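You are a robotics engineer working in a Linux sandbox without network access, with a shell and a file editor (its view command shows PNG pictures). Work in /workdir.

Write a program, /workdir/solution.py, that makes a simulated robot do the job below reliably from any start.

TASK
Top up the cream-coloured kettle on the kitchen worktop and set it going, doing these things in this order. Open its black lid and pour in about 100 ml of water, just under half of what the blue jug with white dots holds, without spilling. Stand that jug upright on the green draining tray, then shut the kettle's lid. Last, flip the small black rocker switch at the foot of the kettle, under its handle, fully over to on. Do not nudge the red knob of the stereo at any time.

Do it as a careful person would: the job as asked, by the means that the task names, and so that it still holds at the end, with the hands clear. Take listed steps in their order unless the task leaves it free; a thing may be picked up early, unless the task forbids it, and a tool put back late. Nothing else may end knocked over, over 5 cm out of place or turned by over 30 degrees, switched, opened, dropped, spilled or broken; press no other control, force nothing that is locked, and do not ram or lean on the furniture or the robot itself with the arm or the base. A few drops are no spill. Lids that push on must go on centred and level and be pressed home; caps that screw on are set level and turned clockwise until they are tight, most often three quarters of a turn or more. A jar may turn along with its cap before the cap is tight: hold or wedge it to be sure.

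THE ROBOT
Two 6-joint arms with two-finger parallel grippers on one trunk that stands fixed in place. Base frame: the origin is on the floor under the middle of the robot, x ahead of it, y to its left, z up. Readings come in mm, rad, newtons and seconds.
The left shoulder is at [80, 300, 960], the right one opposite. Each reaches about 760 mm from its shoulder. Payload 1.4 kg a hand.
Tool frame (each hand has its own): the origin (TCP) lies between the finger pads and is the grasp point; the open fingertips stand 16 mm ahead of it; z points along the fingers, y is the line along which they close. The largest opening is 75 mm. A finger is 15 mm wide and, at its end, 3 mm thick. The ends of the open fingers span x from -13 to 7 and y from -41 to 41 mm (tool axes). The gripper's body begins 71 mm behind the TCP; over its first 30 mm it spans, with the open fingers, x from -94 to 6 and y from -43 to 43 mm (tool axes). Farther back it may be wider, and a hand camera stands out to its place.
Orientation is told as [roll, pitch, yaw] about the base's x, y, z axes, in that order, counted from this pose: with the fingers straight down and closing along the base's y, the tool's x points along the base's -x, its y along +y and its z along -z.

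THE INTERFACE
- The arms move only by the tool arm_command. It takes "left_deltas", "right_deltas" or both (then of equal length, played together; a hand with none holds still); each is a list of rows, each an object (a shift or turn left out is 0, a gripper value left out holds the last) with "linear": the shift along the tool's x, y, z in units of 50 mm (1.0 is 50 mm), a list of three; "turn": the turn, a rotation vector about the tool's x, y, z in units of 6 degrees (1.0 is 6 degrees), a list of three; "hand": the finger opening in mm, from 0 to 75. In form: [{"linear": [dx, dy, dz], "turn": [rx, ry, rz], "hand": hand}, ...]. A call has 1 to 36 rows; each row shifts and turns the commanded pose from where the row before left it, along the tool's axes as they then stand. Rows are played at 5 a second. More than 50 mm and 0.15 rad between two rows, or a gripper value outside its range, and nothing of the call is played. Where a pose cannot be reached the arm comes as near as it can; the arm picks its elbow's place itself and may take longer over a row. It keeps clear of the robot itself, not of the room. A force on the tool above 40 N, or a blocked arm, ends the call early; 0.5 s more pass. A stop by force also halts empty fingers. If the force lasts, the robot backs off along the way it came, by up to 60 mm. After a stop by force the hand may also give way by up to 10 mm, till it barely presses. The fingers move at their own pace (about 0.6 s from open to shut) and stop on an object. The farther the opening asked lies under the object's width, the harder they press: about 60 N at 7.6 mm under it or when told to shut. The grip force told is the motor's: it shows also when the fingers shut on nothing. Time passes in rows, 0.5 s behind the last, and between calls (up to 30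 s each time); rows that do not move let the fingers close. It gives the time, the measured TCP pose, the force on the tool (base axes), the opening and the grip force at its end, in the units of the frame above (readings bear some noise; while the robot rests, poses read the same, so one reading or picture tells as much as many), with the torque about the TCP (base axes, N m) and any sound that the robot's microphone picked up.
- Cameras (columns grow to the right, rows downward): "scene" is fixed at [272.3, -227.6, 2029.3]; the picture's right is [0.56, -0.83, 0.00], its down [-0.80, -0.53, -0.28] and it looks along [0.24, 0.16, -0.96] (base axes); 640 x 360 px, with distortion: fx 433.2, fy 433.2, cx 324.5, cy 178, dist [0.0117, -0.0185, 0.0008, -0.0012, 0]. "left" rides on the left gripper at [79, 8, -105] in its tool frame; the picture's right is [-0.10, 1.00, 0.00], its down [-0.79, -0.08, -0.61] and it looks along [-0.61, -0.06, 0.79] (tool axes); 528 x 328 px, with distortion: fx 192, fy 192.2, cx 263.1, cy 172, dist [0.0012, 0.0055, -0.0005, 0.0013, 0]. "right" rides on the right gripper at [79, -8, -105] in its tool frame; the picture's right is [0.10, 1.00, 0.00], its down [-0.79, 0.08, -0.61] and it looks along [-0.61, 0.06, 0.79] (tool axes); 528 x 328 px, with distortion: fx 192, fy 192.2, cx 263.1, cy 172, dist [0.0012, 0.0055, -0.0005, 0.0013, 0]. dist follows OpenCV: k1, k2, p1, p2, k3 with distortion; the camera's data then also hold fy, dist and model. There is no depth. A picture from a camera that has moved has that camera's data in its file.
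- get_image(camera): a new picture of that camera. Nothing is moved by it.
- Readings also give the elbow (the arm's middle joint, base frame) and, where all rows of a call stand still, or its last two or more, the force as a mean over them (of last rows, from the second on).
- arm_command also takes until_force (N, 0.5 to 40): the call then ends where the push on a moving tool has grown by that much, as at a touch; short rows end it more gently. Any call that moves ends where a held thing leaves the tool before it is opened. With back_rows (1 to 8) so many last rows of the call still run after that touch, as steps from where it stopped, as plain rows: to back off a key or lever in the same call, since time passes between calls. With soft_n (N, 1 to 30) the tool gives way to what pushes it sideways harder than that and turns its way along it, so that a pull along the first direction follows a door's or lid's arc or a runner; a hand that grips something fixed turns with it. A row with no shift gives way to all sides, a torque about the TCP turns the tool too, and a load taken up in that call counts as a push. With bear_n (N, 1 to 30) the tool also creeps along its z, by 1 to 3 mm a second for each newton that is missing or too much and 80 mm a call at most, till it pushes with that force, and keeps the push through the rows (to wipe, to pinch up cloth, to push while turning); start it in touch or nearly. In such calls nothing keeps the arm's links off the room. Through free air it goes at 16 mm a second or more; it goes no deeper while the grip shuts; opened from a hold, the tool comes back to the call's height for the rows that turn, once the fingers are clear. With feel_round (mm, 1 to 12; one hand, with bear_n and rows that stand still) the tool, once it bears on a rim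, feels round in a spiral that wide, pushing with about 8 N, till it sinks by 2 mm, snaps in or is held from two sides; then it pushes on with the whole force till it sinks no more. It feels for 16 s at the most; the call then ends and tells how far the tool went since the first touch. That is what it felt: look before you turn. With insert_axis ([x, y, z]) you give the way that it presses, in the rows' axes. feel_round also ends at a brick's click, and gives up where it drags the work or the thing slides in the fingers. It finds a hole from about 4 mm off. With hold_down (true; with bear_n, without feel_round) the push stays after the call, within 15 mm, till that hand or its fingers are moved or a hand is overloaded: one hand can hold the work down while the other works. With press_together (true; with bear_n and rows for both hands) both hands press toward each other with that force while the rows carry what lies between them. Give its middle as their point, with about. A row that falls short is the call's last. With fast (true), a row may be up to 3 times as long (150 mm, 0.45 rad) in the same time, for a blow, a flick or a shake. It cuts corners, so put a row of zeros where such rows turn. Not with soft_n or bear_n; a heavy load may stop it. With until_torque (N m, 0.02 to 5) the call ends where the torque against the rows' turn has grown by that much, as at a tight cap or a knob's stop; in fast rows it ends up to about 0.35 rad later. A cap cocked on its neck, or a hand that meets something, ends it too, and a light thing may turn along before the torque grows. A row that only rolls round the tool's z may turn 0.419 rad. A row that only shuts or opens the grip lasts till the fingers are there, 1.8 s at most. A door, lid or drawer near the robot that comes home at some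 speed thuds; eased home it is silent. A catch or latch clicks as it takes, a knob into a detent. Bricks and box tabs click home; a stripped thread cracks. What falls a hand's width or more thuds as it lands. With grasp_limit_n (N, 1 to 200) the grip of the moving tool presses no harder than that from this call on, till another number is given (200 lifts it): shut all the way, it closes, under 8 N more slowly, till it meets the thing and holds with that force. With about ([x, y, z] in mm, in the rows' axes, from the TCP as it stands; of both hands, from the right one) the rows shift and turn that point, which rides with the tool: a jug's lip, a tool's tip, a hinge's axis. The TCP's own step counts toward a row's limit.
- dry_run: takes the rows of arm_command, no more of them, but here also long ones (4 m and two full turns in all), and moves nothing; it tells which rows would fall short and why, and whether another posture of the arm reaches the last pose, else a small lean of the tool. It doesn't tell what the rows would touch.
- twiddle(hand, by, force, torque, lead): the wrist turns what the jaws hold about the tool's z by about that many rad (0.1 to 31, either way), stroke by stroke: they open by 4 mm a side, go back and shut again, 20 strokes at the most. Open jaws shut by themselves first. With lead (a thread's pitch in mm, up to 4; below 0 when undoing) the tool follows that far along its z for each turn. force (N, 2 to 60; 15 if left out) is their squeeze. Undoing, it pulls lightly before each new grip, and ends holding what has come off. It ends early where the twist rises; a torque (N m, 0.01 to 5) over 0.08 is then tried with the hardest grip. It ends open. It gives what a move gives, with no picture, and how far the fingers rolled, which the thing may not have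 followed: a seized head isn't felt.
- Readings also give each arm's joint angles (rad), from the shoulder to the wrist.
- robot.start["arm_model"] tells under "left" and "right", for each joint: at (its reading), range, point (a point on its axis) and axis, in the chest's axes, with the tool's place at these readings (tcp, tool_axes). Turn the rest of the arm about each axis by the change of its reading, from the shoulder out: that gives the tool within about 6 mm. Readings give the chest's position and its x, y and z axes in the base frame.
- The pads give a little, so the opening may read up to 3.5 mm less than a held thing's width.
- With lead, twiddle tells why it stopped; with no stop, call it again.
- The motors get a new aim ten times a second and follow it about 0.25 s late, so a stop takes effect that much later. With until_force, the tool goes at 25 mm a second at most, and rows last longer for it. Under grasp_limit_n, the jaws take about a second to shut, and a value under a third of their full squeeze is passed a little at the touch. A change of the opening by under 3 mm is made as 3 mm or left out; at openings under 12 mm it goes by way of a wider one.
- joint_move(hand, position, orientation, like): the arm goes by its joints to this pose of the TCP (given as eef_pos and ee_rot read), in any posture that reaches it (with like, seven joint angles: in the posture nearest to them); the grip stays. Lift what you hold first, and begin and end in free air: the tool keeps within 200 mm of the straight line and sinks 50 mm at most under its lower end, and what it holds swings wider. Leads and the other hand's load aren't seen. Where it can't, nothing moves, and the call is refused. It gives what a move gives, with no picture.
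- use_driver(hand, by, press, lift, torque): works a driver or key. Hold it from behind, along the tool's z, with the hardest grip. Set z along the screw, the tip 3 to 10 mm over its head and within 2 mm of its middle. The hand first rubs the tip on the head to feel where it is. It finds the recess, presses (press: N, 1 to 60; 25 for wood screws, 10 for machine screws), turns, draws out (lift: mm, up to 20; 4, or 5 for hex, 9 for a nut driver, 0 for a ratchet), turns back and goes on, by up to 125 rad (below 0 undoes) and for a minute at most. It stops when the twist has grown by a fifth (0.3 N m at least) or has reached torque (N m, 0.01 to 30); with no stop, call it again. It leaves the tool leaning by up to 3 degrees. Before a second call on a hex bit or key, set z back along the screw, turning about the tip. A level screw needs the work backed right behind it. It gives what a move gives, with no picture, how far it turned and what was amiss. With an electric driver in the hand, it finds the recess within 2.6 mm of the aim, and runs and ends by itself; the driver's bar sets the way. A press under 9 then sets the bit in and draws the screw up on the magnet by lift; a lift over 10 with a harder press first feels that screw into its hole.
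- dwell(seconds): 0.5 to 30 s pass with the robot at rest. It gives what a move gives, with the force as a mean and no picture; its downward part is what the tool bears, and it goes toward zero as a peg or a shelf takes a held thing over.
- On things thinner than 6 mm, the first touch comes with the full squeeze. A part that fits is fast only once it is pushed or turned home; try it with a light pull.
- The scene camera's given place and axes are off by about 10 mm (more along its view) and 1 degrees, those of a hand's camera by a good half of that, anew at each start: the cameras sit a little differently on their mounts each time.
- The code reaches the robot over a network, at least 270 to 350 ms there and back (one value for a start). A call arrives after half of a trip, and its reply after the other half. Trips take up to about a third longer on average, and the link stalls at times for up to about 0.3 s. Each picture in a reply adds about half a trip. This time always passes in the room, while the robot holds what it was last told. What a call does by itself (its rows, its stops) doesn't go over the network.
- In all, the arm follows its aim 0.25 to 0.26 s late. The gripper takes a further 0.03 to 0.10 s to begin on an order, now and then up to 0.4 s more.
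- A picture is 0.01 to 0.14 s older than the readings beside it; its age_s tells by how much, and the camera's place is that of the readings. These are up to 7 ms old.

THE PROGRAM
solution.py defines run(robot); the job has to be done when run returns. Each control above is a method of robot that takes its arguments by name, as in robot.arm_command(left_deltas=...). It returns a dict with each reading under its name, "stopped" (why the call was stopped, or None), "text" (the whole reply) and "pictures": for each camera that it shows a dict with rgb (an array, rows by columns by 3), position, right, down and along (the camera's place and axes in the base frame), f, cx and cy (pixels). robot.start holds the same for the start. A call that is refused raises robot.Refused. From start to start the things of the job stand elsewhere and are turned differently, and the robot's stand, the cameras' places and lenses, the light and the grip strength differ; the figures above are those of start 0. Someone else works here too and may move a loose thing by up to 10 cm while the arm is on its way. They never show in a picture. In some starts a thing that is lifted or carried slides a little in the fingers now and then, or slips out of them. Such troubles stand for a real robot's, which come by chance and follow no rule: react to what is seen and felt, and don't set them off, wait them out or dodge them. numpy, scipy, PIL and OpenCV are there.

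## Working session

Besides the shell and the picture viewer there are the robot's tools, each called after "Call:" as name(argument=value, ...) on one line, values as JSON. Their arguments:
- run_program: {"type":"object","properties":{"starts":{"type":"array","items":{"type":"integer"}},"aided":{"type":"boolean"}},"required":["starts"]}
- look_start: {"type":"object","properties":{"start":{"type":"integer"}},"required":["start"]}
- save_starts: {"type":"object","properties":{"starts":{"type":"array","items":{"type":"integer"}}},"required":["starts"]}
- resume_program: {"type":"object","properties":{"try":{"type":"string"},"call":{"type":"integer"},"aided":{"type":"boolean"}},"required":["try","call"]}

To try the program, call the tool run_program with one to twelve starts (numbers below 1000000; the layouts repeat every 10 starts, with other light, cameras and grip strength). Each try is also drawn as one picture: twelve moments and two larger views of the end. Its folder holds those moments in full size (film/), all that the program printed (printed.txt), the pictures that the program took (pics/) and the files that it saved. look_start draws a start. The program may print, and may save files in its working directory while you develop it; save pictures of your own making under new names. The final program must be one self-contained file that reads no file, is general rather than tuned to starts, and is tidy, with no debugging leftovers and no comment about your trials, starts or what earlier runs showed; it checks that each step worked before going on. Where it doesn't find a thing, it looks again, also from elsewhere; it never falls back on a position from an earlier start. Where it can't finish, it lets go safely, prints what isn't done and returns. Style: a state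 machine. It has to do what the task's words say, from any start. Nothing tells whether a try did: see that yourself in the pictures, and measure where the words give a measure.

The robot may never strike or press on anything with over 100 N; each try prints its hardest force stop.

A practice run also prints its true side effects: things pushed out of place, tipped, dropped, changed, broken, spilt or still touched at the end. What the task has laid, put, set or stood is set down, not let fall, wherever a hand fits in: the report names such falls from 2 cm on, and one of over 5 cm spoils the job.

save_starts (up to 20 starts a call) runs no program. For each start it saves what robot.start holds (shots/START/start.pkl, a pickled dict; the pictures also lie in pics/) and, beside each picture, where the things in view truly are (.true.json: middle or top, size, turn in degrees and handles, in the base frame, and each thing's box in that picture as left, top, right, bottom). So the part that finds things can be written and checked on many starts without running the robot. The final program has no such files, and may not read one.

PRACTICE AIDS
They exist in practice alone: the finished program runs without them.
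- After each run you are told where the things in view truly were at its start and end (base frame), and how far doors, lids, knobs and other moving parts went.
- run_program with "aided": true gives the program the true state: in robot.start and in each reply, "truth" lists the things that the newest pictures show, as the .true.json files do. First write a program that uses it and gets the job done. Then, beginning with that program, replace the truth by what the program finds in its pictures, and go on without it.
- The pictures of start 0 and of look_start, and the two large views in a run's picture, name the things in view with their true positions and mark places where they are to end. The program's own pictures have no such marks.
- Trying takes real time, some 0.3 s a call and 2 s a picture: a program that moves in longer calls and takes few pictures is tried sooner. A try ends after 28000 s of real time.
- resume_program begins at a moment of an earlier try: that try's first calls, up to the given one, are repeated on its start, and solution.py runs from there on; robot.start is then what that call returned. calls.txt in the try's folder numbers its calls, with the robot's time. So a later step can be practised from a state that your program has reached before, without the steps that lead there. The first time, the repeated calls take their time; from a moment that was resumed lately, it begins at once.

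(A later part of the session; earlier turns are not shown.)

```bash
cd /workdir && cat src/a_*.py src/b_*.py
```

```text
import itertools

import cv2
import numpy as np
from scipy.spatial.transform import Rotation

UP = np.array([0.0, 0.0, 1.0])
TOOL_DOWN = np.diag([-1.0, 1.0, -1.0])


# ------------------------------------------------------------------ geometry

def vec(*values):
    return np.array(values, float)


def unit(v):
    return v / np.maximum(np.linalg.norm(v, axis=-1, keepdims=True), 1e-9)


def turn(rotvec):
    return cv2.Rodrigues(np.asarray(rotvec, float))[0]


def rotvec_of(matrix):
    return Rotation.from_matrix(matrix).as_rotvec()


def about(axis, degrees):
    return turn(np.radians(degrees) * np.asarray(axis, float))


def heading(degrees):
    return vec(np.cos(np.radians(degrees)), np.sin(np.radians(degrees)), 0)


def bearing(v):
    return np.degrees(np.arctan2(v[1], v[0]))


def wrap(degrees):
    return (degrees + 180) % 360 - 180


def aim(azimuth, dip, roll=0.0):
    """Tool axes with the fingers pointing along azimuth, dip degrees below level."""
    return about(UP, azimuth) @ about([0, 1, 0], dip - 90) @ TOOL_DOWN @ about(UP, roll)


def grid(*axes):
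    return np.array(list(itertools.product(*axes)), float)


class Pose:
    """A rigid frame: pose(points) maps points out of it, a @ b chains two."""

    def __init__(self, p=(0, 0, 0), R=np.eye(3)):
        self.p, self.R = np.array(p, float), np.array(R, float)

    def __call__(self, points):
        return np.asarray(points, float) @ self.R.T + self.p

    def __matmul__(self, other):
        return Pose(self(other.p), self.R @ other.R)

    def inv(self):
        return Pose(-self.R.T @ self.p, self.R.T)

    def shifted(self, by):
        return Pose(self.p + by, self.R)

    def turned(self, rotation, centre):
        return Pose(centre + rotation @ (self.p - centre), rotation @ self.R)

    def toward(self, other, part):
        return Pose(self.p + part * (other.p - self.p),
                    self.R @ turn(part * rotvec_of(self.R.T @ other.R)))

    def gap(self, other):
        """Distance in mm and angle in degrees to another pose."""
        return (np.linalg.norm(other.p - self.p),
                np.degrees(np.linalg.norm(rotvec_of(self.R.T @ other.R))))

    @property
    def yaw(self):
        return bearing(self.R[:, 0])

    @property
    def tilt(self):
        return np.degrees(np.arccos(np.clip(self.R[2, 2], -1, 1)))


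def standing(x, y, z, yaw):
    return Pose((x, y, z), about(UP, yaw))


# ------------------------------------------------------------------ pictures

class View:
    """One picture, with the camera's pose and the pixels that the own hand leaves free."""

    def __init__(self, picture):
        self.rgb = picture["rgb"]
        self.height, self.width = self.rgb.shape[:2]
        u, _, v = np.linalg.svd(np.stack([picture[k] for k in ("right", "down", "along")], 1))
        self.camera = Pose(picture["position"], u @ v)
        self.K = np.array([[picture["f"], 0, picture["cx"]],
                           [0, picture.get("fy", picture["f"]), picture["cy"]], [0, 0, 1.0]])
        self.dist = np.array(picture.get("dist", np.zeros(5)), float)
        self.free = np.ones((self.height, self.width), np.uint8)
        smooth = cv2.GaussianBlur(self.rgb.astype(np.float32), (0, 0), 0.7)
        colour = smooth / smooth.mean()
        self.light = np.sqrt(colour.mean(2))
        cast = np.median(((colour + 0.02) / (colour.mean(2, keepdims=True) + 0.02))[::4, ::4], axis=(0, 1))
        red, green, blue = np.moveaxis(colour / cast, 2, 0)
        self.blue = blue - red
        self.green = (2 * green - blue - red) / (2 * green + blue + red + 0.3)

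    def project(self, points):
        c = (np.asarray(points, float) - self.camera.p) @ self.camera.R
        x, y = np.moveaxis(c[..., :2] / np.maximum(c[..., 2:], 1.0), -1, 0)
        k1, k2, p1, p2, k3 = self.dist
        r = np.minimum(x * x + y * y, 4.0)
        gain = 1 + r * (k1 + r * (k2 + r * k3))
        x, y = (x * gain + 2 * p1 * x * y + p2 * (r + 2 * x * x),
                y * gain + 2 * p2 * x * y + p1 * (r + 2 * y * y))
        return np.stack([self.K[0, 0] * x + self.K[0, 2], self.K[1, 1] * y + self.K[1, 2]], -1)

    def rays(self, pixels):
        flat = cv2.undistortPoints(np.asarray(pixels, float).reshape(-1, 1, 2), self.K, self.dist)[:, 0]
        return unit(np.c_[flat, np.ones(len(flat))] @ self.camera.R.T)

    def sample(self, image, pixels, nearest=False):
        uv = np.clip(pixels, -99, 9999).astype(np.float32).reshape(len(pixels), -1, 2)
        out = cv2.remap(image, uv, None, cv2.INTER_NEAREST if nearest else cv2.INTER_LINEAR,
                        borderMode=cv2.BORDER_CONSTANT if nearest else cv2.BORDER_REPLICATE)
        return out.reshape(pixels.shape[:-1] + image.shape[2:])

    def shows(self, pixels):
        return self.sample(self.free, pixels, nearest=True) > 0

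    def cover(self, points, margin=3):
        """Mark the convex hull of some points in space as hidden."""
        hull = cv2.convexHull(np.clip(self.project(points), -9999, 9999).round().astype(np.int32))
        cv2.fillConvexPoly(self.free, hull, 0)
        cv2.polylines(self.free, [hull], True, 0, 2 * margin + 1)


def room_tilt(view, tool_axes, spread):
    """The rotation that sets a camera square with the room's straight edges, and its doubt in degrees.

    spread tells how far, in degrees about each tool axis, the camera may be off.
    """
    grey = np.clip(255 * view.light / np.percentile(view.light, 99), 0, 255).astype(np.uint8)
    found = cv2.createLineSegmentDetector().detect(grey)[0]
    ends = np.zeros((0, 2, 2)) if found is None else found.reshape(-1, 2, 2).astype(float)
    length = np.linalg.norm(ends[:, 0] - ends[:, 1], axis=1)
    ends, length = ends[length > 14], length[length > 14]
    if len(ends) < 10:
        return np.eye(3), 90.0
    on_tray = view.sample(cv2.dilate(view.green, np.ones((5, 5))), ends.mean(1)) > 0.12
    length = length * view.shows(ends.mean(1)) * ~on_tray + 1e-3
    a, b = view.rays(ends[:, 0]), view.rays(ends[:, 1])
    normal, middle = unit(np.cross(a, b)), unit(a + b)
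    sigma = np.hypot(0.005, 0.35 / length)

    def misfit(axes):
        lever = np.sqrt(np.maximum(1 - (middle @ axes) ** 2, 0.02))
        return normal @ axes / lever, lever

    errors = grid(*(np.arange(-np.ceil(2.5 * s), 2.5 * s + 1) for s in spread))
    tries = Rotation.from_rotvec(np.radians(errors) @ tool_axes.T).as_matrix()
    least = np.abs(misfit(tries)[0]).min(2)
    support = (length * np.exp(-0.5 * (least / np.hypot(sigma, 0.012)) ** 2)).sum(1)
    axes = tries[np.argmax(np.log(support + 1) - 0.04 * ((errors / spread) ** 2).sum(1))]
    rows = np.arange(len(ends))
    for _ in range(15):
        error, lever = misfit(axes)
        which = np.abs(error).argmin(1)
        error = error[rows, which]
        jacobian = np.cross(axes.T[which], normal) / lever[rows, which, None]
        weight = 1 / sigma ** 2 / (1 + (error / sigma / 1.5) ** 2) ** 2
        hessian = jacobian.T @ (jacobian * weight[:, None]) + 100 * np.eye(3)
        axes = turn(-np.linalg.solve(hessian, jacobian.T @ (weight * error))) @ axes
    return axes.T, np.degrees(np.sqrt(np.trace(np.linalg.inv(hessian))))


# ------------------------------------------------------------------ outlines and their fit

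DARK, ANY, BRIGHT = 1, 0, -1    # how the inner side of an edge compares with the outer


def edge(points, inner, kind, seen=True):
    """Rows of an outline: point, next point along, a point on the inner side, kind, visible."""
    points = np.asarray(points, float)
    rows = np.empty((len(points), 11))
    rows[:, 0:3], rows[:, 3:6] = points, points + unit(np.gradient(points, axis=0))
    rows[:, 6:9], rows[:, 9], rows[:, 10] = inner, kind, seen
    return rows


def placed(pose, rows):
    return np.c_[pose(rows[:, :9].reshape(-1, 3)).reshape(-1, 9), rows[:, 9:]]


def polyline(corners, count):
    corners = np.asarray(corners, float)
    at = np.linspace(0, len(corners) - 1, 2 * count + 1)[1::2]
    return np.stack([np.interp(at, np.arange(len(corners)), c) for c in corners.T], 1)


def ring(radius, z, degrees):
    a = np.radians(degrees)
    return np.stack(np.broadcast_arrays(radius * np.cos(a), radius * np.sin(a), z), -1)


def flanks(profile, count, eye, kind):
    """Both silhouettes of a turned shape with the given (radius, height) profile."""
    radius, z = polyline(profile, count).T
    cosine = (radius - np.gradient(radius, z) * (z - eye[2])) / max(np.hypot(eye[0], eye[1]), 1.0)
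    half = np.degrees(np.arccos(np.clip(cosine, -0.99, 0.99)))
    return np.vstack([edge(ring(radius, z, bearing(eye) + side * half), ring(0, z, 0), kind, np.abs(cosine) < 0.9)
                      for side in (-1, 1)])


def tube(corners, radius, count, eye, kind):
    """Both silhouettes of a round bar."""
    middle = polyline(corners, count)
    across = np.cross(unit(np.gradient(middle, axis=0)), unit(middle - eye))
    return np.vstack([edge(middle + side * radius * unit(across), middle, kind,
                           np.linalg.norm(across, axis=1) > 0.4) for side in (-1, 1)])


def silhouette(points, count, eye, kind):
    """The outline of a convex piece, given by points on it."""
    middle = points.mean(0)
    ahead = unit(middle - eye)
    side = unit(np.cross(ahead, [0.1, 0.2, 1]))
    flat = (points - eye) @ np.c_[side, np.cross(ahead, side)] / ((points - eye) @ ahead)[:, None]
    order = cv2.convexHull(flat.astype(np.float32), returnPoints=False)[:, 0]
    order = np.r_[order, order[0]]
    length = np.r_[0, np.cumsum(np.linalg.norm(np.diff(flat[order], axis=0), axis=1))]
    at = np.linspace(0, length[-1], count, endpoint=False)
    return edge(np.stack([np.interp(at, length, c) for c in points[order].T], 1), middle, kind)


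def overlaps(rows, eye, profile, way):
    """Which rows lie behind (way 1) or in front of (way -1) a turned shape."""
    radius, z = np.array(profile, float).T
    ray = rows[:, None, :3] + way * unit(eye - rows[:, :3])[:, None] * np.arange(4, 200, 6.0)[:, None]
    return (np.hypot(ray[..., 0], ray[..., 1]) < np.interp(ray[..., 2], z, radius, 0, 0) - way).any(1)


def in_picture(view, rows):
    """Pixels and outward normals of an outline."""
    pixel = view.project(rows[:, 0:3])
    normal = unit(view.project(rows[:, 3:6]) - pixel)[:, ::-1] * [1, -1]
    outward = np.sum(normal * (pixel - view.project(rows[:, 6:9])), 1)
    return pixel, normal * np.where(outward < 0, -1, 1)[:, None]


def find_edges(view, image, pixel, normal, kind, reach):
    """Offset and height of the best step in the image along each normal."""
    along = np.arange(-reach - 1, reach + 1.1, 0.5)
    line = pixel[:, None] + normal[:, None] * along[:, None]
    side = (normal[:, ::-1] * [1, -1])[:, None]
    profile = sum(view.sample(image, line + k * side) for k in (-1, 0, 1)) / 3
    step = profile[:, 4:] - profile[:, :-4]
    step = np.where(kind[:, None] == ANY, np.abs(step), kind[:, None] * step)
    along = along[2:-2]
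    peak = (step[:, 1:-1] >= step[:, :-2]) & (step[:, 1:-1] >= step[:, 2:])
    merit = peak * np.sqrt(np.maximum(step[:, 1:-1], 0)) * np.exp(-0.7 * (along[1:-1] / reach) ** 2)
    i, best = np.arange(len(pixel)), merit.argmax(1) + 1
    before, top, after = step[i, best - 1], step[i, best], step[i, best + 1]
    offset = along[best] + 0.25 * np.clip((after - before) / np.maximum(2 * top - before - after, 1e-6), -1, 1)
    return offset, top * (merit.max(1) > 0)


def search_outline(view, image, rows, shifts, contrast, blur):
    """The score of an outline under each of many shifts in space."""
    rows = rows[rows[:, 10] > 0]
    if not len(rows):
        return np.zeros(len(shifts))
    smooth = cv2.GaussianBlur(image, (0, 0), blur)
    normal = in_picture(view, rows)[1] * blur * 1.3
    pixel = view.project(rows[:, :3] + shifts[:, None])
    step = view.sample(smooth, pixel + normal) - view.sample(smooth, pixel - normal)
    step = np.where(rows[:, 9] == ANY, 0.5 * np.abs(step), rows[:, 9] * step)
    return (np.tanh(step / contrast) * view.shows(pixel)).sum(1)


def fit_outline(view, image, outline, start, sigma, contrast, reaches=(7, 5, 4, 3, 2, 2)):
    """Fit the numbers behind outline(numbers) to the image's edges.

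    Returns the numbers, the share of the visible outline that lies on an edge, and their doubt.
    """
    start, sigma = np.array(start, float), np.array(sigma, float)
    move = np.zeros(len(start))
    for reach in reaches:
        numbers = start + sigma * move
        rows = outline(numbers)
        pixel, normal = in_picture(view, rows)
        visible = (rows[:, 10] > 0) & view.shows(pixel)
        offset, height = find_edges(view, image, pixel, normal, rows[:, 9], reach)
        trust = visible * np.clip(height / contrast - 0.3, 0, 1)
        jacobian = np.stack([np.sum((view.project(outline(numbers + 0.01 * d)[:, :3]) - pixel) * normal, 1) / 0.01
                             for d in np.diag(sigma)], 1)
        change = np.zeros(len(start))
        for _ in range(6):
            error = offset - jacobian @ change
            weight = 2 * trust / (1 + (error / (0.35 * reach + 0.2)) ** 2) ** 2
            hessian = jacobian.T @ (jacobian * weight[:, None]) + np.eye(len(start))
            change = np.linalg.solve(hessian, jacobian.T @ (weight * offset) - move)
        move += change
    share = np.sum(trust * (np.abs(error) < 1.2)) / max(visible.sum(), 12)
    return start + sigma * move, share, sigma * np.sqrt(np.diag(np.linalg.inv(hessian)))
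```

```bash
cd /workdir && cat src/c_*.py src/d_*.py src/f_*.py
```

```text
# ------------------------------------------------------------------ the hand's own shape and its camera

ROLL_AXIS = vec(-44, 0, 0)      # a point on the last joint's axis, in tool axes


def finger_outline(opening):
    """What a hand's camera sees of its finger ends, in tool axes."""
    half, rows = opening / 2, []
    for side in (-1, 1):
        flip = vec(1, side, 1)
        for corners, count, inward in (
                ([(5.3, 2.5, 11.8), (5.3, 4, 2.8), (5.3, 5.5, -5.2), (5.3, 6.8, -12.2), (5.3, 13.2, -27.2),
                  (5.3, 20.4, -44.2)], 20, (0, -3, 0)),
                ([(-8.4, 0, 13.8), (-15.2, 0, 5.8), (-21.5, 0, -2.2), (-26.5, 0, -10.2), (-31.6, 0, -18.2)],
                 16, (3, 3, 0)),
                ([(4.3, -0.9, 13.8), (-8.4, 0, 13.8)], 5, (0, 3, 0)),
                ([(5.3, 0.3, 13.8), (5.3, 2.2, 13.8)], 4, (0, 0, -3))):
            points = (polyline(corners, count) + [0, half, 0]) * flip
            rows.append(edge(points, points + flip * inward, DARK))
    return np.vstack(rows)


def hand_hulls(opening):
    """The fingers and their rail as convex pieces, in tool axes."""
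    finger = [(6, 0, 15), (-9, 0, 15), (6, 3, 15), (-9, 3, 15), (6, 0, -65), (-80, 0, -65), (-80, 0, -52),
              (6, 27, -65), (6, 25, -50), (-80, 27, -55)]
    return [grid((-94, 7), (-45, 45), (-60, -72))] + [
        (np.array(finger) + [0, opening / 2, 0]) * [1, side, 1] for side in (-1, 1)]


def calibrate_mount(view, opening):
    """Where a hand's camera really sits, from its picture of the fingers; the view is in tool axes."""
    rows, steps = finger_outline(opening), np.arange(-18, 18.1, 2)
    shifts = grid(steps, steps, steps)
    score = search_outline(view, view.light, rows, shifts, 0.15, 1.5) - 0.005 * (shifts ** 2).sum(1)

    def error(n):
        return Pose(n[:3]) @ Pose().turned(turn(np.radians(n[3:])), view.camera.p)

    numbers, share, _ = fit_outline(view, view.light, lambda n: placed(error(n), rows),
                                    np.r_[shifts[score.argmax()], 0, 0, 0], [5, 5, 5, 0.3, 0.3, 0.3], 0.08,
                                    (4, 3, 2, 2))
    return error(numbers).inv() @ view.camera, share
# ------------------------------------------------------------------ the arms

MOST_TRIM = vec(22, 22, 25, 0.08, 0.08, 0.08)


class Kinematics:
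    """One arm's joints, for telling beforehand what it can reach."""

    JOINTS = [0, 1, 3, 4, 5, 6]
    STIFFNESS = 1000 * vec(80, 80, 80, 10, 10, 10)      # N mm a radian

    def __init__(self, start, hand):
        model = start["arm_model"][hand]
        chest = Pose(start["chest position"], np.transpose(start["chest axes"]))
        self.at, self.limits, point, axis = (np.array(model[k], float)[self.JOINTS]
                                             for k in ("at", "range", "point", "axis"))
        self.points, self.axes = chest(point), unit(axis @ chest.R.T)
        self.tool = chest @ Pose(model["tcp"], turn(rotvec_of(np.transpose(model["tool_axes"]))))

    def forward(self, angles):
        link, points, axes = Pose(), [], []
        for point, axis, angle in zip(self.points, self.axes, angles - self.at):
            points.append(link(point))
            axes.append(link.R @ axis)
            link = link @ Pose().turned(turn(axis * angle), point)
        return link @ self.tool, np.array(points), np.array(axes)

    def jacobian(self, angles):
        """The tool's pose, and how each joint shifts and turns it."""
        tool, points, axes = self.forward(angles)
        return tool, np.vstack([np.cross(axes, tool.p - points).T, axes.T])

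    def solve(self, goal, angles=(0, 0.6, 1.4, 0, 1.57, 0)):
        """The joint angles that come nearest to a pose, and whether they reach it."""
        angles, scale = np.array(angles, float), 1 / vec(200, 200, 200, 1, 1, 1)
        for _ in range(40):
            tool, jacobian = self.jacobian(angles)
            error, jacobian = scale * np.r_[goal.p - tool.p, rotvec_of(goal.R @ tool.R.T)], scale[:, None] * jacobian
            if np.linalg.norm(error) < 2e-3:
                return angles, True
            step = np.linalg.solve(jacobian.T @ jacobian + 1e-3 * np.eye(6), jacobian.T @ error)
            angles = np.clip(angles + step * min(1, 0.4 / np.abs(step).max()), *self.limits.T)
        return angles, False

    def nudged(self, pose, angles, change):
        """What becomes of a pose of the tool when its joints are turned a little farther."""
        return self.forward(angles + change)[0] @ self.forward(angles)[0].inv() @ pose

    def sag(self, angles, weight, centre):
        """How far the soft joints give way under a weight in the hand."""
        tool, points, axes = self.forward(angles)
        return -weight * np.cross(axes, tool(centre) - points) @ UP / self.STIFFNESS


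class Trouble(Exception):
    """A step has not worked."""


class Arm:
    """One arm. Its poses are those of the real tool: the readings, put right by what its camera sees."""

    def __init__(self, robot, name):
        self.robot, self.name = robot, name
        self.kinematics = Kinematics(robot.start, name)
        self.take_readings(robot.start)
        self.command = self.read
        self.offsets, self.offsets_known = np.zeros(6), False       # what the joints' readings are off by
        at_rest = self.kinematics.jacobian(self.angles)[1] / vec(2.5, 2.5, 2.5, 0.05, 0.05, 0.05)[:, None]
        self.offsets_doubt = self.first_doubt = np.linalg.inv(at_rest.T @ at_rest + 30 * np.eye(6))
        self.trim = np.zeros(6)         # what the command is ahead to beat the friction: mm and rad, base axes
        self.load, self.load_centre = 0.0, np.zeros(3)
        self.heard = ""
        view = View(robot.start["pictures"][name])
        view.camera = self.nominal_mount = self.read.inv() @ view.camera
        self.mount = calibrate_mount(view, self.opening)[0]

    def take_readings(self, reply):
        turned = Rotation.from_euler("xyz", reply[self.name + "_ee_rot"]).as_matrix()
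        self.read = Pose(reply[self.name + "_eef_pos"], turned @ TOOL_DOWN)
        self.opening = reply[self.name + "_opening"]
        self.angles = np.array(reply[self.name + "_joint angles"])[Kinematics.JOINTS]

    @property
    def pose(self):
        return self.kinematics.nudged(self.read, self.angles, self.offsets)

    def command_for(self, goal):
        angles = self.kinematics.solve(goal, self.angles)[0]
        sag = self.kinematics.sag(angles, self.load, self.load_centre)
        aimed = self.kinematics.nudged(goal, angles, -self.offsets - sag)
        return Pose(aimed.p + self.trim[:3], turn(self.trim[3:]) @ aimed.R)

    def send(self, rows, **options):
        """Play rows; tells whether all of them were within reach."""
        for i in range(0, len(rows), 36):
            try:
                reply = self.robot.arm_command(**{self.name + "_deltas": rows[i:i + 36]}, **options)
            except self.robot.Refused as refusal:
                self.start_afresh()
                raise Trouble(f"the {self.name} arm refused a move: {refusal}")
            self.take_readings(reply)
            self.heard = reply["text"].partition("heard:")[2]
            if reply["stopped"]:
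                self.command, self.trim = self.read, np.zeros(6)
                raise Trouble(f"the {self.name} arm was stopped: {reply['stopped']}")
            if "out of reach" in reply["text"]:
                self.start_afresh()
                return False
        return True

    def start_afresh(self):
        """After rows that were not all played, the command is told from where the tool stands."""
        self.trim = np.zeros(6)
        self.command = self.command_for(self.pose)

    def move(self, *goals, speed=150, rate=35):
        """Lead the tool through some poses in one smooth run, at mm and degrees a second."""
        self.trim *= np.exp(-(self.pose.gap(goals[-1])[0] / 100) ** 2)
        corners = [self.command] + [self.command_for(goal) for goal in goals]
        gaps = np.array([a.gap(b) for a, b in zip(corners, corners[1:])])
        times = np.r_[0, np.cumsum((gaps / [speed, rate]).max(1) + 1e-6)]
        count = int(times[-1] * 5) + 3
        pace = np.minimum(np.minimum(np.arange(count) + 1, count - np.arange(count)), 3)
        rows = []
        for at in np.interp(np.cumsum(pace) / pace.sum() * times[-1], times, np.arange(len(corners))):
            i = min(int(at), len(goals) - 1)
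            pose = corners[i].toward(corners[i + 1], at - i)
            step, self.command = self.command.inv() @ pose, pose
            rows.append({"linear": (step.p / 50).tolist(), "turn": (rotvec_of(step.R) / np.radians(6)).tolist()})
        reached = self.send(rows)
        distance, angle = self.pose.gap(goals[-1])
        if distance > 60 or angle > 15:
            self.start_afresh()
            raise Trouble(f"the {self.name} hand does not get where it should")
        return reached

    def settle(self, goal, within=2.0, tries=4):
        """Make up for the joints' friction till the tool stands at the goal; gives the distance left."""
        for _ in range(tries):
            distance, angle = self.pose.gap(goal)
            if distance < within and angle < 0.5 * within:
                break
            self.trim += 0.8 * np.r_[goal.p - self.pose.p, rotvec_of(goal.R @ self.pose.R.T)]
            self.trim = np.clip(self.trim, -MOST_TRIM, MOST_TRIM)
            if not self.move(goal, speed=40, rate=10):
                break
        return self.pose.gap(goal)[0]

    def reach(self, *goals, within=2.0, **pace):
        self.move(*goals, **pace)
        if self.settle(goals[-1], within) > within + 8:
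            raise Trouble(f"the {self.name} hand does not get where it should")

    def fingers(self, opening, force=200):
        self.send([{"hand": opening}] * (2 if force == 200 else 5), grasp_limit_n=force)
        return self.opening

    def look(self):
        """A picture from the hand's camera; the room's straight edges in it tell how the hand is really turned."""
        view = View(self.robot.get_image(camera=self.name)["pictures"][self.name])
        self.read = view.camera @ self.nominal_mount.inv()
        view.camera = self.pose @ self.mount
        for hull in hand_hulls(self.opening):
            view.cover(self.pose(hull))
        spread = vec(1.2, 1.2, 1.2) if self.offsets_known else vec(2.5, 2.5, 3.5)
        rotation, doubt = room_tilt(view, self.pose.R, spread)
        if doubt < 0.6 and np.degrees(np.linalg.norm(rotvec_of(rotation))) < 3 * spread.max():
            self.learn_offsets(rotvec_of(rotation))
            view.camera = Pose((self.pose @ self.mount).p, rotation @ view.camera.R)
        return view

    def learn_offsets(self, error):
        """One step of a Kalman filter, from how much farther the tool is turned than was thought."""
        axes = self.kinematics.jacobian(self.angles + self.offsets)[1][3:]
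        doubt = self.offsets_doubt + 0.01 * self.first_doubt
        gain = doubt @ axes.T @ np.linalg.inv(axes @ doubt @ axes.T + 0.005 ** 2 * np.eye(3))
        self.offsets, self.offsets_known = self.offsets + gain @ error, True
        self.offsets_doubt = doubt - gain @ axes @ doubt
# ------------------------------------------------------------------ keeping clear

def hand_points(opening):
    """Points on the outside of a hand and its camera, in tool axes."""
    half = opening / 2
    lines = [((6, half + 3, 15), (6, half + 27, -65)), ((-8, half + 3, 15), (-94, half + 27, -55)),
             ((-8, half, 15), (-94, half, -55)), ((-94, 43, -60), (-94, 43, -101)), ((-94, 0, -65), (-94, 43, -65)),
             ((-94, 43, -71), (6, 43, -71)), ((-94, 43, -101), (6, 43, -101))]
    return np.vstack([np.linspace(*line, 6) * [1, side, 1] for line in lines for side in (-1, 1)]
                     + [ring(34, z, np.arange(0, 360, 45)) + ROLL_AXIS for z in range(-130, -251, -30)]
                     + [grid((70, 96), (-22, 22), (-125, -98)), np.linspace((0, 0, -125), (83, 0, -125), 5)])


JUG_POINTS = np.vstack([ring(r, z, np.arange(0, 360, 30)) for r, z in JUG_BODY])


def off_box(points, low, high):
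    beyond = np.maximum(low - points, points - high)
    return np.linalg.norm(np.maximum(beyond, 0), axis=-1) + np.minimum(beyond.max(-1), 0)


def off_drum(points, radius, bottom, top):
    flat = np.c_[np.hypot(points[:, 0], points[:, 1]) - radius, points[:, 2]]
    return off_box(flat, vec(-999, bottom), vec(0, top))


def off_line(points, a, b):
    along = np.clip((points - a) @ (b - a) / np.sum((b - a) ** 2), 0, 1)
    return np.linalg.norm(points - a - along[:, None] * (b - a), axis=1)


def clearance(points, kettle, tray=None):
    """The least gap between points and the kettle with its lid open, the stereo behind it, and the tray."""
    own = kettle.inv()(points)
    lid = lid_pose(LID_OPEN).inv()(own)
    gaps = [off_drum(own, np.interp(own[:, 2], (31, 211), (80, 61)), 0, KETTLE_RIM), off_drum(own, 90, 0, 24),
            off_line(own, vec(-50, 0, 200), vec(-75, 0, 208)) - 10,
            off_box(SWITCH.inv()(own), vec(70, -9, 33), vec(127, 9, 43)),
            off_drum(lid - [7, 0, 0], 55, 204, 221), off_drum(lid - KNOB, 12, -20, 6),
            off_box(points - kettle.p, vec(108, -80, 0), vec(400, 160, 210)),
            off_box(points - kettle.p, vec(128, -95, 0), vec(400, 165, 400))]
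    gaps += [off_line(own, a, b) - 10.5 for a, b in zip(KETTLE_HANDLE, KETTLE_HANDLE[1:])]
    if tray is not None:
        gaps.append(off_box(np.c_[tray.distance(points), own[:, 2]], vec(-999, -99), vec(0, 25)))
    return min(gap.min() for gap in gaps)
```

```bash
cd /workdir && cat src/e_*.py
```

```text
# ------------------------------------------------------------------ the things and how they look

WORKTOP = 830.0

# The kettle's frame: origin on the worktop under its axis, x toward its handle.
KETTLE_BODY = [(79.6, 31.3), (70.7, 121), (59.8, 211)]
KETTLE_HANDLE = np.array([(76, 0, 193), (105.5, 0, 194), (121.5, 0, 176), (127, 0, 80), (114, 0, 62), (86, 0, 52.6)])
KETTLE_RIM, KETTLE_SETBACK = 212.0, 130.0
HINGE, KNOB, LID_OPEN = vec(62, 0, 214), vec(-12.4, 0, 234.5), 82.0
SWITCH, SWITCH_PIVOT, SWITCH_ON = standing(0, 0, 0, -60), vec(72.5, 0, 38), 14.0

# The jug's frame: origin in the middle of its foot, x toward its handle.
JUG_BODY = [(29.5, 0), (34.5, 10), (35, 25), (35, 45), (33.8, 65), (30.8, 90)]
JUG_HANDLE = np.array([(35.5, 0, 78), (49, 0, 77.5), (62.3, 0, 75.8), (72, 0, 68), (75, 0, 57), (75, 0, 45),
                       (71, 0, 35), (61, 0, 28.6), (49, 0, 26), (37, 0, 24)])
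JUG_BAR, JUG_LIP, JUG_HEIGHT, JUG_WALL, JUG_FLOOR = 75.0, 30.8, 90.0, 2.4, 7.0
# Its white dots: degrees from the handle, height, half width and half height.
JUG_DOTS = [(-40, 82, 6.5, 6.5), (-46, 52.5, 7.5, 7.5), (-37, 31, 6.7, 7.7), (-2, 84, 7, 5), (8, 58.5, 5.7, 5.7),
            (82, 81, 5.7, 5.2), (83, 56.5, 6, 3), (76, 32, 5.7, 5), (-88, 79, 6, 3.5)]
JUG_FOOT_DOTS = vec(-42, -1, 80)


def lid_pose(angle):
    return Pose().turned(about([0, 1, 0], angle), HINGE)


def switch_pose(angle):
    return SWITCH @ Pose().turned(about([0, 1, 0], angle), SWITCH_PIVOT)


def seen_from(view, pose, outline):
    """A thing's outline in the room, as the view's camera sees it."""
    return placed(pose, outline(pose.inv()(view.camera.p)))


def kettle_outline(eye, round_parts_only=False):
    def wall(z):
        return np.interp(z, *np.array(KETTLE_BODY).T[::-1])

    near = bearing(eye) + np.linspace(-65, 65, 22)
    foot, top, base = ring(*KETTLE_BODY[0], near), ring(*KETTLE_BODY[-1], near), ring(89.6, 0, near)
    rows = [flanks([(wall(z), z) for z in (34, 120, 170)], 14, eye, ANY), edge(foot, foot + 5 * UP, BRIGHT),
            edge(top, top - 5 * UP, BRIGHT, np.abs(wrap(near)) < 135), edge(base, base + 5 * UP, DARK)[::2],
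            flanks([(89.6, 2), (89, 20)], 3, eye, DARK)]
    if not round_parts_only:
        handle = tube(KETTLE_HANDLE, 10.5, 20, eye, DARK)
        handle[:, 10] *= ~overlaps(handle, eye, KETTLE_BODY, 1)
        gauge = standing(0, 0, 0, -102)([(wall(z) - 0.7, y, z) for y, z in
                                         ((-12, 49), (-12, 159), (12, 159), (12, 49), (-12, 49))])
        rows += [handle] + [edge(polyline(gauge[i:i + 2], count), gauge[:4].mean(0), DARK,
                                 abs(wrap(bearing(eye) + 102)) < 55) for i, count in enumerate((10, 4, 10, 4))]
    return np.vstack(rows)


def lid_outline(eye):
    around = np.arange(0, 360, 15)
    dome = np.vstack([ring(r, z, around) for r, z in ((54, 212), (54, 215), (46, 217.5), (27, 220))]) + [7, 0, 0]
    head = np.vstack([ring(r, z, around) for r, z in ((8, -4.7), (11, -1.4), (11, 1.4), (8, 4.7))]) + KNOB
    rows = np.vstack([silhouette(dome, 40, eye, DARK), silhouette(head, 20, eye, DARK)])
    rows[:, 10] = rows[:, 2] > 214
    return rows


def switch_outline(eye):
    rows = silhouette(grid((93, 126), (-8.7, 8.7), (36, 40.6)), 36, eye, DARK)
    rows[:, 10] = rows[:, 0] > 97
    return rows


def outer_radius(z):
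    return np.interp(z, *np.array(JUG_BODY).T[::-1])


def dot_outline(degrees, z, half_width, half_height):
    side, up = ring(1, 0, np.arange(0, 360, 45))[:, :2].T
    radius = outer_radius(z + half_height * up)
    return edge(ring(radius, z + half_height * up, degrees + np.degrees(half_width * side / radius)),
                ring(outer_radius(z), z, degrees), DARK)


DOT_ROWS = np.vstack([dot_outline(*dot) for dot in JUG_DOTS])


def jug_outline(eye):
    near = bearing(eye) + np.linspace(-68, 68, 12)
    above, steep = eye[2] > JUG_HEIGHT, eye[2] - JUG_HEIGHT > 0.8 * np.hypot(eye[0], eye[1])
    handle = tube(JUG_HANDLE, 6, 27, eye, BRIGHT)
    handle[:, 10] *= ~(overlaps(handle, eye, JUG_BODY, 1) | overlaps(handle, eye, JUG_BODY, -1))
    dots, sight = DOT_ROWS.copy(), unit(eye - DOT_ROWS[:, :3])
    off_handle = np.linalg.norm(np.cross(sight[:, None], polyline(JUG_HANDLE, 24) - dots[:, None, :3]), axis=2).min(1)
    dots[:, 10] = (np.sum(sight * unit(dots[:, :3] * [1, 1, 0]), 1) > 0.4) & (off_handle > 7.5)
    return np.vstack([
        flanks(JUG_BODY, 15, eye, BRIGHT),
        edge(ring(*JUG_BODY[0], near), (0, 0, 45), BRIGHT, np.abs(near[:, None] - JUG_FOOT_DOTS).min(1) > 11),
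        edge(ring(*JUG_BODY[0], near + 180), (0, 0, 45), BRIGHT, eye[2] < -12)[::2],
        edge(ring(*JUG_BODY[-1], near + 180 * above), (0, 0, JUG_HEIGHT if steep else 45), BRIGHT),
        edge(ring(JUG_LIP - JUG_WALL, JUG_HEIGHT, near), (0, 0, JUG_HEIGHT), DARK, steep), handle, dots])


def best_match(view, image, contrast, outline, poses, span, height_span):
    """The best of some poses, each shifted by up to span mm sideways and height_span mm up or down."""
    step = max(2.0, np.linalg.norm(poses[0].p - view.camera.p) / 90)
    across, upward = (step * np.arange(-np.ceil(s / step), s / step + 1) for s in (span, height_span))
    shifts = grid(across, across, upward)
    scores = np.array([search_outline(view, image, seen_from(view, pose, outline), shifts, 2 * contrast, 1.7)
                       for pose in poses]) - 3 * ((shifts / [span, span, height_span]) ** 2).sum(1)
    which, shift = np.unravel_index(scores.argmax(), scores.shape)
    return poses[which].shifted(shifts[shift])


def locate(view, image, contrast, outline, around, span, yaw_span):
    """Find an upright thing within span mm and yaw_span degrees of a pose; gives its pose and the fit's share."""
    yaws = 7 * np.arange(-(yaw_span // 7), yaw_span // 7 + 1)
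    start = best_match(view, image, contrast, outline, [around @ standing(0, 0, 0, yaw) for yaw in yaws], span, 14)

    def pose_of(n):
        return Pose().turned(turn(np.radians(n[4:])), view.camera.p) @ standing(*n[:4])

    sight = start.p + 45 * UP - view.camera.p
    numbers, share, _ = max((fit_outline(view, image, lambda n: seen_from(view, pose_of(n), outline),
                                         np.r_[start.p + farther * sight, start.yaw, 0, 0, 0],
                                         [8, 8, 8, 4, 0.3, 0.3, 0.3], contrast, (6, 4, 3, 2, 2))
                             for farther in (0, -0.06, 0.06)), key=lambda fit: fit[1])
    return standing(*pose_of(numbers).p, numbers[3]), share


def find_kettle(view, around, span, yaw_span):
    return locate(view, view.light, 0.08, kettle_outline, around, span, yaw_span)


def find_jug(view, around, span, yaw_span):
    return locate(view, view.blue, 0.12, jug_outline, around, span, yaw_span)


def spot_kettle(view):
    """Roughly where on the worktop the kettle stands, from its round parts."""
    tiles = [standing(x, y, WORKTOP + 5, -90) for x, y in grid(np.arange(550, 751, 100), np.arange(-50, 351, 100))]
    return best_match(view, view.light, 0.08, lambda eye: kettle_outline(eye, True), tiles, 50, 14)


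def spot_jug(view, height):
    """Roughly where on the worktop the jug stands: at its bluest place."""
    places = grid(np.arange(480, 860, 4), np.arange(-550, 350, 4), [height]).reshape(-1, 25, 3)
    blueness = view.sample(cv2.GaussianBlur(view.blue * view.free, (0, 0), 6), view.project(places + 45 * UP))
    return standing(*places.reshape(-1, 3)[blueness.argmax()], 180)


def find_held_jug(view, expected):
    """The pose of the jug in the fingers, where it may have slid or tipped, and the fit's share."""
    def pose_of(n):
        return expected @ Pose(n[:3]) @ Pose().turned(turn(np.radians(n[3:])), vec(JUG_BAR, 0, 58))

    steps = np.arange(-12, 12.1, 2)
    shifts = grid(steps, (-4, -2, 0, 2, 4), steps)
    best = (-np.inf, None)
    for pitch in range(-24, 25, 4):
        rows = seen_from(view, pose_of(vec(0, 0, 0, 0, pitch, 0)), jug_outline)
        score = search_outline(view, view.blue, rows, shifts @ expected.R.T, 0.24, 2.0)
        score -= 0.02 * (shifts ** 2).sum(1) + 0.3 * abs(pitch)
        if score.max() > best[0]:
            best = (score.max(), np.r_[shifts[score.argmax()], 0, pitch, 0])
    numbers, share, _ = fit_outline(view, view.blue, lambda n: seen_from(view, pose_of(n), jug_outline), best[1],
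                                    [3, 1.5, 3, 1, 1.5, 2], 0.12, (4, 3, 2, 2))
    return pose_of(numbers), share


def jug_from_above(view, jug):
    """The jug's pose fitted anew with the camera's lean left free, for measuring inside it."""
    def pose_of(n):
        return Pose().turned(turn(np.radians(n[4:])), view.camera.p) @ standing(*n[:4])

    numbers, share, _ = fit_outline(view, view.blue, lambda n: seen_from(view, pose_of(n), jug_outline),
                                    np.r_[jug.p, jug.yaw, 0, 0, 0], [5, 5, 5, 6, 2, 2, 2], 0.12, (6, 4, 3, 2, 2))
    return pose_of(numbers), share


def find_angle(view, kettle, pose_at, outline, angles):
    """The angle at which a hinged part of the kettle is seen, and the share of its outline that bears it out."""
    scores = []
    for angle in angles:
        rows = seen_from(view, kettle @ pose_at(angle), outline)
        score = search_outline(view, view.light, rows, grid((-1, 0, 1), (-1, 0, 1), [0]), 0.1, 1.0)
        scores.append(score.max() / max(rows[:, 10].sum(), 1))
    return angles[np.argmax(scores)], max(scores)


def inner_radius(z):
    return outer_radius(z) - JUG_WALL


def volume_under(point, up):
    """The ml that the jug holds under a level through a point; both in the jug's frame."""
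    z = np.arange(JUG_FLOOR + 0.25, JUG_HEIGHT, 0.5)
    radius = inner_radius(z)
    edge_at = np.clip((point @ up - z * up[2]) / max(np.hypot(up[0], up[1]), 1e-6) / radius, -1, 1)
    return np.sum(radius ** 2 * (np.arccos(-edge_at) + edge_at * np.sqrt(1 - edge_at ** 2))) * 0.5 / 1000


def volume_kept(tilt):
    """The ml that stay in the jug at a tilt in degrees."""
    return volume_under(vec(JUG_LIP - JUG_WALL, 0, JUG_HEIGHT), about([0, 1, 0], -tilt) @ UP)


def tilt_keeping(volume):
    tilts = np.arange(90.0, -1, -1)
    return np.interp(volume, [volume_kept(tilt) for tilt in tilts], tilts)


def water_level(view, jug):
    """The height of the waterline on the jug's far wall, where blue turns to grey, and the size of that step."""
    eye = jug.inv()(view.camera.p)
    z = np.arange(10, JUG_HEIGHT - 8, 0.5)
    wall = ring(inner_radius(z)[:, None], z[:, None], bearing(eye) + 180 + np.arange(-60, 61, 4))
    at_mouth = wall + (eye - wall) * (JUG_HEIGHT - wall[..., 2:]) / (eye[2] - wall[..., 2:])
    pixels = view.project(jug(wall))
    seen = (np.linalg.norm(at_mouth[..., :2], axis=-1) < JUG_LIP - JUG_WALL - 1.5) & view.shows(pixels)
    blueness = view.sample(view.blue / (view.light ** 2 + 0.05), pixels)
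    both = seen[8:] & seen[:-8]
    step = ((blueness[8:] - blueness[:-8]) * both).sum(1) / np.maximum(both.sum(1), 10)
    peak = step.argmax()
    weight = np.maximum(step - 0.6 * step[peak], 0) * (np.abs(np.arange(len(step)) - peak) <= 6)
    return np.sum(weight * z[4:-4]) / max(weight.sum(), 1e-9), step[peak]


def tray_lies_round(view, place):
    """Whether the tray's green is seen on both sides of a place and before it."""
    near = place.p + ring(vec(42, 48, 54)[:, None], 0, bearing(view.camera.p - place.p) + np.arange(-100, 101, 5))
    pixels = view.project(near)
    seen = view.shows(pixels) & (view.sample(view.blue, pixels) < 0.1)
    return seen.sum() > 20 and np.mean(view.sample(view.green, pixels)[seen] > 0.1) > 0.75


class TrayMap:
    """Where the green tray lies, as cells of the worktop."""

    CELL = 5.0
    XS, YS = np.arange(350, 950, CELL), np.arange(-750, 450, CELL)

    def __init__(self, view):
        cells = grid(self.XS, self.YS, [WORKTOP + 15]).reshape(len(self.XS), len(self.YS), 3)
        pixels = view.project(cells)
        green = (view.sample(view.green, pixels) > 0.12) & view.shows(pixels)
        green = cv2.morphologyEx(green.astype(np.uint8), cv2.MORPH_OPEN, np.ones((5, 5)))
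        count, labels, stats, _ = cv2.connectedComponentsWithStats(green)
        self.mask = np.zeros_like(green)
        if count > 1:
            patch = np.argwhere(labels == 1 + stats[1:, cv2.CC_STAT_AREA].argmax())
            cv2.fillConvexPoly(self.mask, cv2.convexHull(patch[:, ::-1].astype(np.int32)), 1)
        self.area = self.mask.sum() * self.CELL ** 2
        self.distances = self.CELL * (cv2.distanceTransform(1 - self.mask, cv2.DIST_L2, 5)
                                      - cv2.distanceTransform(self.mask, cv2.DIST_L2, 5))

    def distance(self, points):
        """How far points lie outside the tray's edge, seen from above; below zero inside."""
        i, j = (np.clip(np.round((points[..., k] - axis[0]) / self.CELL).astype(int), 0, len(axis) - 1)
                for k, axis in enumerate((self.XS, self.YS)))
        return self.distances[i, j]
```

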